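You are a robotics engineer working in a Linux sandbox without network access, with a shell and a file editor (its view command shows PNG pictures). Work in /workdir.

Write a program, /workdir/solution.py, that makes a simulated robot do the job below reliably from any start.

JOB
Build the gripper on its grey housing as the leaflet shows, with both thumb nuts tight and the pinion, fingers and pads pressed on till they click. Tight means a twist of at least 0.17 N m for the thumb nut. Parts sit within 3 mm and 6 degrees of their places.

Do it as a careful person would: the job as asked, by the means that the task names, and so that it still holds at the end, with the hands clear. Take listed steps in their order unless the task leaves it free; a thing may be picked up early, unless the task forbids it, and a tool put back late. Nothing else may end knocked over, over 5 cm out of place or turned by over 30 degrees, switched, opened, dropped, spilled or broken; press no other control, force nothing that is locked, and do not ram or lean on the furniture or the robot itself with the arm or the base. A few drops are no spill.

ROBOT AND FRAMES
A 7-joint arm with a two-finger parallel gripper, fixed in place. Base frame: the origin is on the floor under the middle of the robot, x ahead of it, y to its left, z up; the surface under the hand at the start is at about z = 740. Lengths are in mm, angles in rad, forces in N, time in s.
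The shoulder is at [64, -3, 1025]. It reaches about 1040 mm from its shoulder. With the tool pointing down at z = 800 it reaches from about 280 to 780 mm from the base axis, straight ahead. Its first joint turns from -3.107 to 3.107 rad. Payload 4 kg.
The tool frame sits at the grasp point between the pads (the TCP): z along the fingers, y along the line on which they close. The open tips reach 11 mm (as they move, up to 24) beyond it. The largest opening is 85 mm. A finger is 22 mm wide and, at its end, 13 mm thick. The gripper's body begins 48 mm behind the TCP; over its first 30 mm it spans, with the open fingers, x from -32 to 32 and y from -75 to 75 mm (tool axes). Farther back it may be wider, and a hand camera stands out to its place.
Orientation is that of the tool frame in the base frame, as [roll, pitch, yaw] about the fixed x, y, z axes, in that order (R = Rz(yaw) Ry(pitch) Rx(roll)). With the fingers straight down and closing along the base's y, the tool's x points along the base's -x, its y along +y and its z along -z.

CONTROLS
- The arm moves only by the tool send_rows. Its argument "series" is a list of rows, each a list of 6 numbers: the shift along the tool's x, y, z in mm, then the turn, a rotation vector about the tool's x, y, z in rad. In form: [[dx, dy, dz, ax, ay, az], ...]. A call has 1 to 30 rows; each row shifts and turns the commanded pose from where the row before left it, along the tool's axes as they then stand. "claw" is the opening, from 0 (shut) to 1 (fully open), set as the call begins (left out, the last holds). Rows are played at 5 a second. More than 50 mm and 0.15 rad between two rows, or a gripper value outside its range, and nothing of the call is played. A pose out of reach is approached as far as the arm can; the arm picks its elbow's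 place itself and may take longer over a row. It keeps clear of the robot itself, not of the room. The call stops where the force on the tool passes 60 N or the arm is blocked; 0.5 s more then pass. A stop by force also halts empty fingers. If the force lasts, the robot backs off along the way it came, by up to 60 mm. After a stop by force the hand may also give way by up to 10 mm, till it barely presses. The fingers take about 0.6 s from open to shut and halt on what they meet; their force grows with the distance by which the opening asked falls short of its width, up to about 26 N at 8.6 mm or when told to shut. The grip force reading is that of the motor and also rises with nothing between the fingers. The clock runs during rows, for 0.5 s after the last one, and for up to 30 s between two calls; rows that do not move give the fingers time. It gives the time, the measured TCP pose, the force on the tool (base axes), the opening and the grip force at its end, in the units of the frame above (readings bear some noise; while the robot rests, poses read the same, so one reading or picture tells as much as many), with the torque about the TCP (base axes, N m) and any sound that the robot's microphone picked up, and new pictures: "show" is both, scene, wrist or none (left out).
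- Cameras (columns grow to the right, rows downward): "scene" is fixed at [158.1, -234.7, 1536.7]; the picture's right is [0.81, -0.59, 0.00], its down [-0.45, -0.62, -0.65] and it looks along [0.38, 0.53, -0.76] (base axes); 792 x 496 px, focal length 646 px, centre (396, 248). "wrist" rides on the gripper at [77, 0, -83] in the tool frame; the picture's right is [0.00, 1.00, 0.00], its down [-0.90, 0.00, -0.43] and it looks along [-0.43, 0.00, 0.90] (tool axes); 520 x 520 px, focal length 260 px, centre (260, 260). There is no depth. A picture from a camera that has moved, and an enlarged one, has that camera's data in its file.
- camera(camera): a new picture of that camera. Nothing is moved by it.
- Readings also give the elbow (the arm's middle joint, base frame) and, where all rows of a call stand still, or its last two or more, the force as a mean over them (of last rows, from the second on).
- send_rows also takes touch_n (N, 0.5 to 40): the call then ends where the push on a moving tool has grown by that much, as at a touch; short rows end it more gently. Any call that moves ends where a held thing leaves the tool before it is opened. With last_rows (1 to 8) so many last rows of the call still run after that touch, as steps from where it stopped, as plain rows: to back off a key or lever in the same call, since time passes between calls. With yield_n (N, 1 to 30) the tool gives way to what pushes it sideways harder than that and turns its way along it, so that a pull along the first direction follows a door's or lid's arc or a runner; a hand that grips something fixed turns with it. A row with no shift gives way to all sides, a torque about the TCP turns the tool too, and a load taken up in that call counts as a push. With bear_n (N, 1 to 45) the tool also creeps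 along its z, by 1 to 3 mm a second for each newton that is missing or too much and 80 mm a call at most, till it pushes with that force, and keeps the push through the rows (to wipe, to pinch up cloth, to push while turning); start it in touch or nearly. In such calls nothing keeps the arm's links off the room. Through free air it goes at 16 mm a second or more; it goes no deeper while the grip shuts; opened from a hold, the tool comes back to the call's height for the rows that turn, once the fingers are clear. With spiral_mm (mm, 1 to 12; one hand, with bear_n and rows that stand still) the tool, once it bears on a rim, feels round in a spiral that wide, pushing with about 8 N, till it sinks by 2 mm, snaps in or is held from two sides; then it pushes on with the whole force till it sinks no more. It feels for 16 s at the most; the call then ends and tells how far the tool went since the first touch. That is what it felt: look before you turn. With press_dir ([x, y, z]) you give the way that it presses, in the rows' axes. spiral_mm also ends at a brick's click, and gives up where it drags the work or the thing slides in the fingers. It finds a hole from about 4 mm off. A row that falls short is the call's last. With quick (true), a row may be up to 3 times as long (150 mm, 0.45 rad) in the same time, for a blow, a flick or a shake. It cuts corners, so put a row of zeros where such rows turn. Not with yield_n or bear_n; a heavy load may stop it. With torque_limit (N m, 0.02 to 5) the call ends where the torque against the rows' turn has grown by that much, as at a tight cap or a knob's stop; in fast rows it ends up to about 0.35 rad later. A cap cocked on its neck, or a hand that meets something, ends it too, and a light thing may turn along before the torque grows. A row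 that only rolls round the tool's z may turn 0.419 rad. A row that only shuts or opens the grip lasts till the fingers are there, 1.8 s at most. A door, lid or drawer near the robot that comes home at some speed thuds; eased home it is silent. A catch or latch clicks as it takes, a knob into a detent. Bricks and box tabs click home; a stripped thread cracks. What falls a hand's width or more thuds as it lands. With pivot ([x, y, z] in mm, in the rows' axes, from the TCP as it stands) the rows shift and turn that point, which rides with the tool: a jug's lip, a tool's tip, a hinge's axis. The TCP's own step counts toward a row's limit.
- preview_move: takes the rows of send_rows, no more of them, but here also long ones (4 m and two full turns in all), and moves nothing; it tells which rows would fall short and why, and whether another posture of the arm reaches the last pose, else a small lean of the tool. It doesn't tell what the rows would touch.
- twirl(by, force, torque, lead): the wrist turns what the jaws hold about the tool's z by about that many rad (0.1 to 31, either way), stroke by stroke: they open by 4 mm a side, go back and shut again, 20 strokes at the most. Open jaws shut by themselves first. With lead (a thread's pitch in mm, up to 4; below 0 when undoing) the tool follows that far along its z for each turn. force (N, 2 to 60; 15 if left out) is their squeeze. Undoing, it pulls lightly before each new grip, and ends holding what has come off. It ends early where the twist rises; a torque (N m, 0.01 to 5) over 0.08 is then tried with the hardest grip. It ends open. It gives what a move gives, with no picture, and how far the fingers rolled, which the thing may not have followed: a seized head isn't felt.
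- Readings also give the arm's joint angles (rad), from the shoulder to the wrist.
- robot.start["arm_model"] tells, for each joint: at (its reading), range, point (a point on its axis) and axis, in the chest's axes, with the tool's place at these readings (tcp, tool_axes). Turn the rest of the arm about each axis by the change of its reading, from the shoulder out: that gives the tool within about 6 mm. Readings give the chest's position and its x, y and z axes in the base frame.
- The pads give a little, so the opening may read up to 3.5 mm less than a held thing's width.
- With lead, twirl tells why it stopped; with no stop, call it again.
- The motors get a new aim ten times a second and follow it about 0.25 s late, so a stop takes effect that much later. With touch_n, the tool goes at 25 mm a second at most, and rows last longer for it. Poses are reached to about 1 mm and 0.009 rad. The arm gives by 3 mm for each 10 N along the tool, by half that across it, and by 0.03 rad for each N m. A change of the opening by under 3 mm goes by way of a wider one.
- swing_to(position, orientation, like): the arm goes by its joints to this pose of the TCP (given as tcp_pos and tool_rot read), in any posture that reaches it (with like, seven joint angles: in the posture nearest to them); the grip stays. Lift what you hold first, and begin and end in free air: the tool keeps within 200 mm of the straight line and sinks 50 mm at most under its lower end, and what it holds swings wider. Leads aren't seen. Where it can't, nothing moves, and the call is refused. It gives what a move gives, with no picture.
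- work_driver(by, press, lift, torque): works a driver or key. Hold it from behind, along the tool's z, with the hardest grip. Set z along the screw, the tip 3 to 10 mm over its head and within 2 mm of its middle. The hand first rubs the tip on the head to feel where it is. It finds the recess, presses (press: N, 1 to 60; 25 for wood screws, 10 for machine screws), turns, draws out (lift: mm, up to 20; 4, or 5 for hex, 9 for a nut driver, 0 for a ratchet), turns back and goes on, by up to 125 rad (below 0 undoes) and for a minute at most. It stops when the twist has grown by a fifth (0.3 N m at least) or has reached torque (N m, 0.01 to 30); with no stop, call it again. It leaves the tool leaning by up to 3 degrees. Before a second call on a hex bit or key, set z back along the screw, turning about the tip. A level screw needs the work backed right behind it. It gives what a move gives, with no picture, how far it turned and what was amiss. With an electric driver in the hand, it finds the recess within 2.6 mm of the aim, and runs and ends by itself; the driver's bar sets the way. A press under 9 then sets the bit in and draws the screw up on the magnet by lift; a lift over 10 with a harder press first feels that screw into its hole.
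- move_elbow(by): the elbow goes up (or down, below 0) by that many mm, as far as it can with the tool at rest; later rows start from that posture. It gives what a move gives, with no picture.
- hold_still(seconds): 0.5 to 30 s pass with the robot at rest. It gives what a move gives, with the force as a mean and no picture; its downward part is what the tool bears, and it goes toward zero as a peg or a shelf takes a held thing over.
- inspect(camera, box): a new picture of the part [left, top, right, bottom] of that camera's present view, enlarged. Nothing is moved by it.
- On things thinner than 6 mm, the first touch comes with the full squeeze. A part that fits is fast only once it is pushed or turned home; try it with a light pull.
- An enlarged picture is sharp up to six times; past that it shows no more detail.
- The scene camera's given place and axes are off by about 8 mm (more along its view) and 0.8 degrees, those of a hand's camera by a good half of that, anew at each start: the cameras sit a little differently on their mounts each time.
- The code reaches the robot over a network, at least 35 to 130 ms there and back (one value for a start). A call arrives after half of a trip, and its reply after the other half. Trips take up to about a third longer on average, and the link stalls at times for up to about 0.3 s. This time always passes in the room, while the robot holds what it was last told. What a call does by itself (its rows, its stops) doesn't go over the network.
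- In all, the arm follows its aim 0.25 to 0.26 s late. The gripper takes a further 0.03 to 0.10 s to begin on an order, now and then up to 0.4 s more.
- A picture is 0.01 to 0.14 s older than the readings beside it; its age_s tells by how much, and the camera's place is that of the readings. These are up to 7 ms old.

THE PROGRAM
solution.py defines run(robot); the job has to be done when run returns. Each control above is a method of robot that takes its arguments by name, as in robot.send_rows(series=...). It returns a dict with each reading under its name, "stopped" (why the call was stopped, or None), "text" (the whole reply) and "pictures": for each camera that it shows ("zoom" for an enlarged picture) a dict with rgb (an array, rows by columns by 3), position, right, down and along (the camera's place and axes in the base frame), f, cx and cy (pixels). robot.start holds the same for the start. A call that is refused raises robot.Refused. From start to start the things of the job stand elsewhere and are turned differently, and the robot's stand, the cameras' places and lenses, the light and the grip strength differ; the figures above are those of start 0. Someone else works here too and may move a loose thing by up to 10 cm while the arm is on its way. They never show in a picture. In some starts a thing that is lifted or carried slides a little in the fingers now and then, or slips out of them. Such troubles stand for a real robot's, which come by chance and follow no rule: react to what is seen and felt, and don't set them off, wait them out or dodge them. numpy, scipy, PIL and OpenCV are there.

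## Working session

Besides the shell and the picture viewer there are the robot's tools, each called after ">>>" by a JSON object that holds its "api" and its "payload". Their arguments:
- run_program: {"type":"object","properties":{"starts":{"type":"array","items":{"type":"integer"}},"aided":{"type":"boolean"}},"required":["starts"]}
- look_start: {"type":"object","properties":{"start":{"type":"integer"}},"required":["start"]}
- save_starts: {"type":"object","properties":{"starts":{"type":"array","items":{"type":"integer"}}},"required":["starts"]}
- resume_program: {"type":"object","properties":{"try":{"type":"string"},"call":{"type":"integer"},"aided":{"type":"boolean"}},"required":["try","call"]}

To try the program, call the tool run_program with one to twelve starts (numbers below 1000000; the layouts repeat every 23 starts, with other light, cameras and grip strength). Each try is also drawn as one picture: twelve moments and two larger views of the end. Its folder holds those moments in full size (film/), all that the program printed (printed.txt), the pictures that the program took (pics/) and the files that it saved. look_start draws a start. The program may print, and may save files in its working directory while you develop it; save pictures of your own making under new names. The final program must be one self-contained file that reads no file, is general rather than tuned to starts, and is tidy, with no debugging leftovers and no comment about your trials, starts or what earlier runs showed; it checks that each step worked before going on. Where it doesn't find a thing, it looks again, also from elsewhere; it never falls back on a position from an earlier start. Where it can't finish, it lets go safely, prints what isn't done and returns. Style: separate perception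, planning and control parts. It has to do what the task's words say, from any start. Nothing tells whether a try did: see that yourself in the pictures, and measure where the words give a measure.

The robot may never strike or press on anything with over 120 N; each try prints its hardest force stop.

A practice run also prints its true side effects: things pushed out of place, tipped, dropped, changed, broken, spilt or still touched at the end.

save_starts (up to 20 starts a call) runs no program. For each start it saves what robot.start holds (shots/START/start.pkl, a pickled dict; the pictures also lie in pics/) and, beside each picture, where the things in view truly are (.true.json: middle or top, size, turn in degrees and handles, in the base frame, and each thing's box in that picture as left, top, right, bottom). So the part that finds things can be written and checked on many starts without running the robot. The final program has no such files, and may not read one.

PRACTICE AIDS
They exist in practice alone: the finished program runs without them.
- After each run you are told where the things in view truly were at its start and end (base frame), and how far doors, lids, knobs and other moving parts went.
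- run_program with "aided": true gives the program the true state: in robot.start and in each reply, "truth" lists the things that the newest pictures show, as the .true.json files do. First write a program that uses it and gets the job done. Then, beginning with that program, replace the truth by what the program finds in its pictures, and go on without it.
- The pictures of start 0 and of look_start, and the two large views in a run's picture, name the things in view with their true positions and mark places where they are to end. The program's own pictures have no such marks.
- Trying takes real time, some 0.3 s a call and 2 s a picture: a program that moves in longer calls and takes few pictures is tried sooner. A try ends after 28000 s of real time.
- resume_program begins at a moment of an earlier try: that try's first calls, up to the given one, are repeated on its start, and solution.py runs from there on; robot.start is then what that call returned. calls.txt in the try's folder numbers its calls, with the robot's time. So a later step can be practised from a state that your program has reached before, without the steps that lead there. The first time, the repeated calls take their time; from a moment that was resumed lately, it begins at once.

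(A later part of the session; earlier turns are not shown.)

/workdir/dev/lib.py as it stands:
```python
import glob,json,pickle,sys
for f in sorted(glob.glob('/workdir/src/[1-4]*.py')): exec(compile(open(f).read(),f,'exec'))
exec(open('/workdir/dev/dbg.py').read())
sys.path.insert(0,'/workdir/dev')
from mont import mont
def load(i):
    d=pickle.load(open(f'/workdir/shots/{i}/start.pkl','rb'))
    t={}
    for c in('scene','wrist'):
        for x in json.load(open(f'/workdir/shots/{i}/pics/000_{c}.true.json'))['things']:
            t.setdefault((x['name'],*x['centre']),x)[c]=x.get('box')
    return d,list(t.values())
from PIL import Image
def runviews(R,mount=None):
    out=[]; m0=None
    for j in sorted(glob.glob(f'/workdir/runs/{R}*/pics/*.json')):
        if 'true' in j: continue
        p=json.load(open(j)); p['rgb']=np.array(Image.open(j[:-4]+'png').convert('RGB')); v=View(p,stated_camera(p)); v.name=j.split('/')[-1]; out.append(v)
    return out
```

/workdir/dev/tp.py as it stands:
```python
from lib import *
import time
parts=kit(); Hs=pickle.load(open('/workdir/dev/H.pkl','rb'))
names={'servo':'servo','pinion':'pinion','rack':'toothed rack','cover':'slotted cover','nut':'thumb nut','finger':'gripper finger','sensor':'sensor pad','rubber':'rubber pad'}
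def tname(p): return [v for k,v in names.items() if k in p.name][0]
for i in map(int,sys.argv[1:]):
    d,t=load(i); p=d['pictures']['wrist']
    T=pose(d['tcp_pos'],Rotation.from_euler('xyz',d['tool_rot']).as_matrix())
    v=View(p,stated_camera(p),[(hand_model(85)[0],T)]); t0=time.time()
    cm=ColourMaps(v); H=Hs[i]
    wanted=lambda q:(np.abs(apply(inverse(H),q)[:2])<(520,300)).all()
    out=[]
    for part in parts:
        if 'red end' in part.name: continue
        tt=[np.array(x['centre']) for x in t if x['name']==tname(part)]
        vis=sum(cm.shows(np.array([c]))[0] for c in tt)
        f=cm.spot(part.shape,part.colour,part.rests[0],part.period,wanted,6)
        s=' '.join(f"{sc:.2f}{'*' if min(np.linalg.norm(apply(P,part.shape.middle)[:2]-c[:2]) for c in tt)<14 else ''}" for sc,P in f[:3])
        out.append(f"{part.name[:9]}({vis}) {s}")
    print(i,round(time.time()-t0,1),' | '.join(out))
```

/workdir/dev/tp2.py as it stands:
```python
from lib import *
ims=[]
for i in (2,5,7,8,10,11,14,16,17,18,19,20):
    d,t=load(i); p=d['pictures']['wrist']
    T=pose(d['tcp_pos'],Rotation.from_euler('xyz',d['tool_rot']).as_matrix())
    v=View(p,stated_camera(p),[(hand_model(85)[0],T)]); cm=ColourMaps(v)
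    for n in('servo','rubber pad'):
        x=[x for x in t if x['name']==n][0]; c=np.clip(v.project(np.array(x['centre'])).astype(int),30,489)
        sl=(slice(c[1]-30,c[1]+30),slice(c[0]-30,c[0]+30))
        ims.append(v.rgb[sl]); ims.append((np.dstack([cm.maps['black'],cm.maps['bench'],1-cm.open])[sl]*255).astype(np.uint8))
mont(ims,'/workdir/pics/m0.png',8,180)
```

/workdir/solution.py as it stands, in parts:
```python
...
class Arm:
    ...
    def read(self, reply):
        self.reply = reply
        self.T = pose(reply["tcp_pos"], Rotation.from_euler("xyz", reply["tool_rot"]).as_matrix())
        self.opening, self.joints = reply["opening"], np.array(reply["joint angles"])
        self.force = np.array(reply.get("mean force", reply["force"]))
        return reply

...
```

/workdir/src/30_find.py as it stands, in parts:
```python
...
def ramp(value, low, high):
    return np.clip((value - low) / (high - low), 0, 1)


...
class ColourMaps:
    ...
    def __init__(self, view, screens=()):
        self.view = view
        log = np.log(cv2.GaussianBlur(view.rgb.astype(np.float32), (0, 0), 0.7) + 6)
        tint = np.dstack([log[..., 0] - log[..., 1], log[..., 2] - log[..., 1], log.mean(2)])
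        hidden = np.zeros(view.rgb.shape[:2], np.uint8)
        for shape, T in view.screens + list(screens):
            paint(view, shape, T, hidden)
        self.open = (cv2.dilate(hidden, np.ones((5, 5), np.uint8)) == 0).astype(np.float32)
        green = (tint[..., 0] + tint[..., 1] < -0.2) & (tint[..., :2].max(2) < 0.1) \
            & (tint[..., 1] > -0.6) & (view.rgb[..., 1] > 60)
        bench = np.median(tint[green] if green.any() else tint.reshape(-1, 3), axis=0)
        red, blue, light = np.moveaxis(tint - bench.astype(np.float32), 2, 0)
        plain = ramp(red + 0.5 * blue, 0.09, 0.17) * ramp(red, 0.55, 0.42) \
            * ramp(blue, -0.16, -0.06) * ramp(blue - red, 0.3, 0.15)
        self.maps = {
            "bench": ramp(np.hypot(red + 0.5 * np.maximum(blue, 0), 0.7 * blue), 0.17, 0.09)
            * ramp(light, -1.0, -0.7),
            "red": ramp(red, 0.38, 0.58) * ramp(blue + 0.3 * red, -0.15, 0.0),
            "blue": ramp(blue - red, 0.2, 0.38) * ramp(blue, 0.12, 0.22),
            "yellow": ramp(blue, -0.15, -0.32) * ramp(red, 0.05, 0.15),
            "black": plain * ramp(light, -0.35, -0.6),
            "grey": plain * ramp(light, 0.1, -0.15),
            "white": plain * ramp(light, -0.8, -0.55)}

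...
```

View /workdir/pics/m0.png

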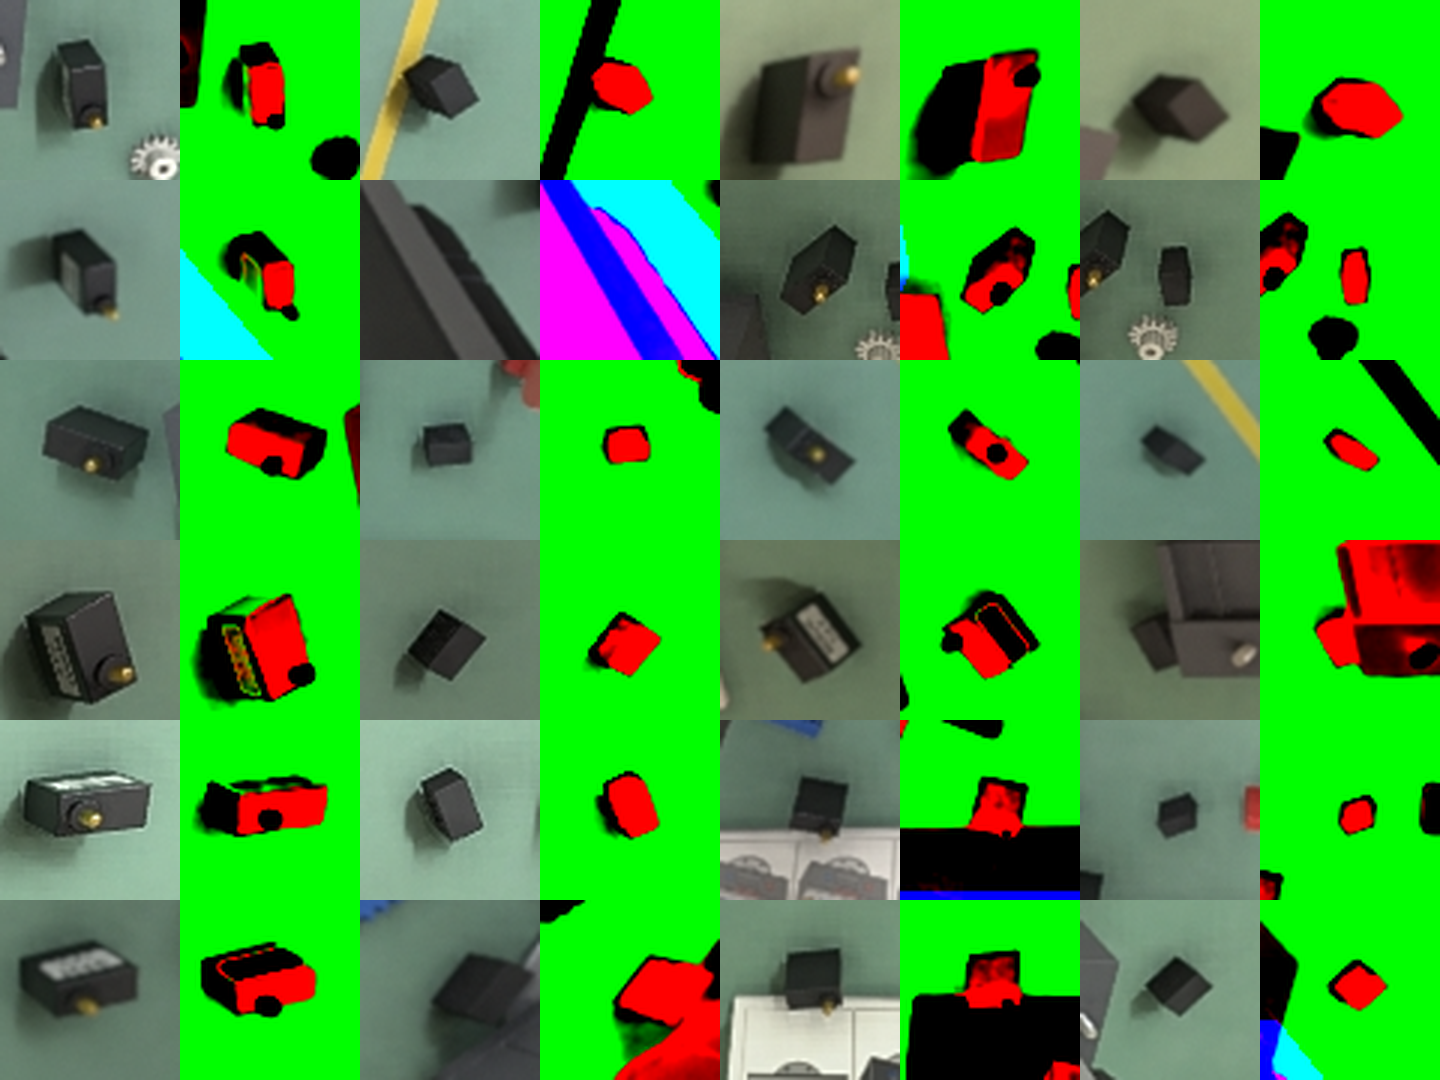

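```bash
cd /workdir; python3 - <<'EOF'
s=open('src/30_find.py').read()
s=s.replace('''        plain = ramp(red + 0.5 * blue, 0.09, 0.17) * ramp(red, 0.55, 0.42) \\
            * ramp(blue, -0.16, -0.06) * ramp(blue - red, 0.3, 0.15)
''','''        dull = ramp(red, 0.55, 0.42) * ramp(blue, -0.16, -0.06) * ramp(blue - red, 0.3, 0.15)
        plain = dull * ramp(red + 0.5 * blue, 0.09, 0.17)
        dark = np.maximum(plain * ramp(light, -0.25, -0.45), dull * ramp(light, -0.5, -0.75))
''')
s=s.replace('''"black": plain * ramp(light, -0.35, -0.6),''','''"black": cv2.morphologyEx(dark, cv2.MORPH_CLOSE, np.ones((7, 7), np.uint8)),''')
open('src/30_find.py','w').write(s)
EOF
cd dev; python3 tp2.py; python3 tp.py $(seq 0 22) | awk -F'|' '{print $1,$10}'
```

```text
(1440, 1080)
0 2.1 servo(0) 0.61 0.50 0.49   rubber pa(1) 0.81* 0.47 0.42
1 2.8 servo(0) 0.38 0.35 0.27   rubber pa(0) 0.41 0.35 0.31
2 2.4 servo(1) 0.75* 0.61 0.37   rubber pa(1) 0.59 0.59* 0.51
3 1.8 servo(0) 0.56 0.51 0.26   rubber pa(1) 0.82* 0.52 0.25
4 1.4 servo(1) 0.88 0.76 0.67*   rubber pa(1) 0.83* 0.60 0.50
5 2.5 servo(1) 0.64* 0.47 0.31   rubber pa(1) 0.74* 0.58 0.45
6 2.7 servo(1) 0.71* 0.43 0.31   rubber pa(1) 0.56 0.50 0.43
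7 1.7 servo(1) 0.69* 0.41 0.32   rubber pa(0) 0.65 0.29 0.19
8 1.1 servo(1) 0.80* 0.51 0.25   rubber pa(1) 0.86* 0.56 0.25
9 2.1 servo(0) 0.49 0.42 0.37   rubber pa(1) 0.78* 0.68 0.31
10 2.6 servo(1) 0.85* 0.46 0.23   rubber pa(1) 0.80* 0.54 0.53
11 2.0 servo(1) 0.81* 0.46 0.26   rubber pa(1) 0.78* 0.64 0.64
12 2.1 servo(0) 0.60 0.27 0.25   rubber pa(0) 0.74 0.55 0.52
13 1.8 servo(1) 0.82* 0.77 0.47   rubber pa(1) 0.85* 0.62 0.57
14 2.6 servo(1) 0.65* 0.49 0.34   rubber pa(1) 0.78* 0.44 0.43
15 1.8 servo(1) 0.79* 0.48 0.42   rubber pa(1) 0.80* 0.63 0.34
16 2.8 servo(1) 0.79* 0.30 0.26   rubber pa(1) 0.57 0.57 0.35*
17 2.0 servo(1) 0.72* 0.72 0.56   rubber pa(1) 0.75* 0.53 0.52
18 2.1 servo(1) 0.71* 0.49 0.27   rubber pa(1) 0.80* 0.41 0.17
19 1.7 servo(1) 0.76* 0.50 0.32   rubber pa(1) 0.56 0.48 0.37*
20 2.2 servo(1) 0.64* 0.45 0.19   rubber pa(1) 0.77* 0.49 0.21
21 1.9 servo(1) 0.83* 0.66 0.33   rubber pa(0) 0.58 0.57 0.55
22 1.0 servo(1) 0.71* 0.54 0.34   rubber pa(1) 0.85* 0.51 0.51
```

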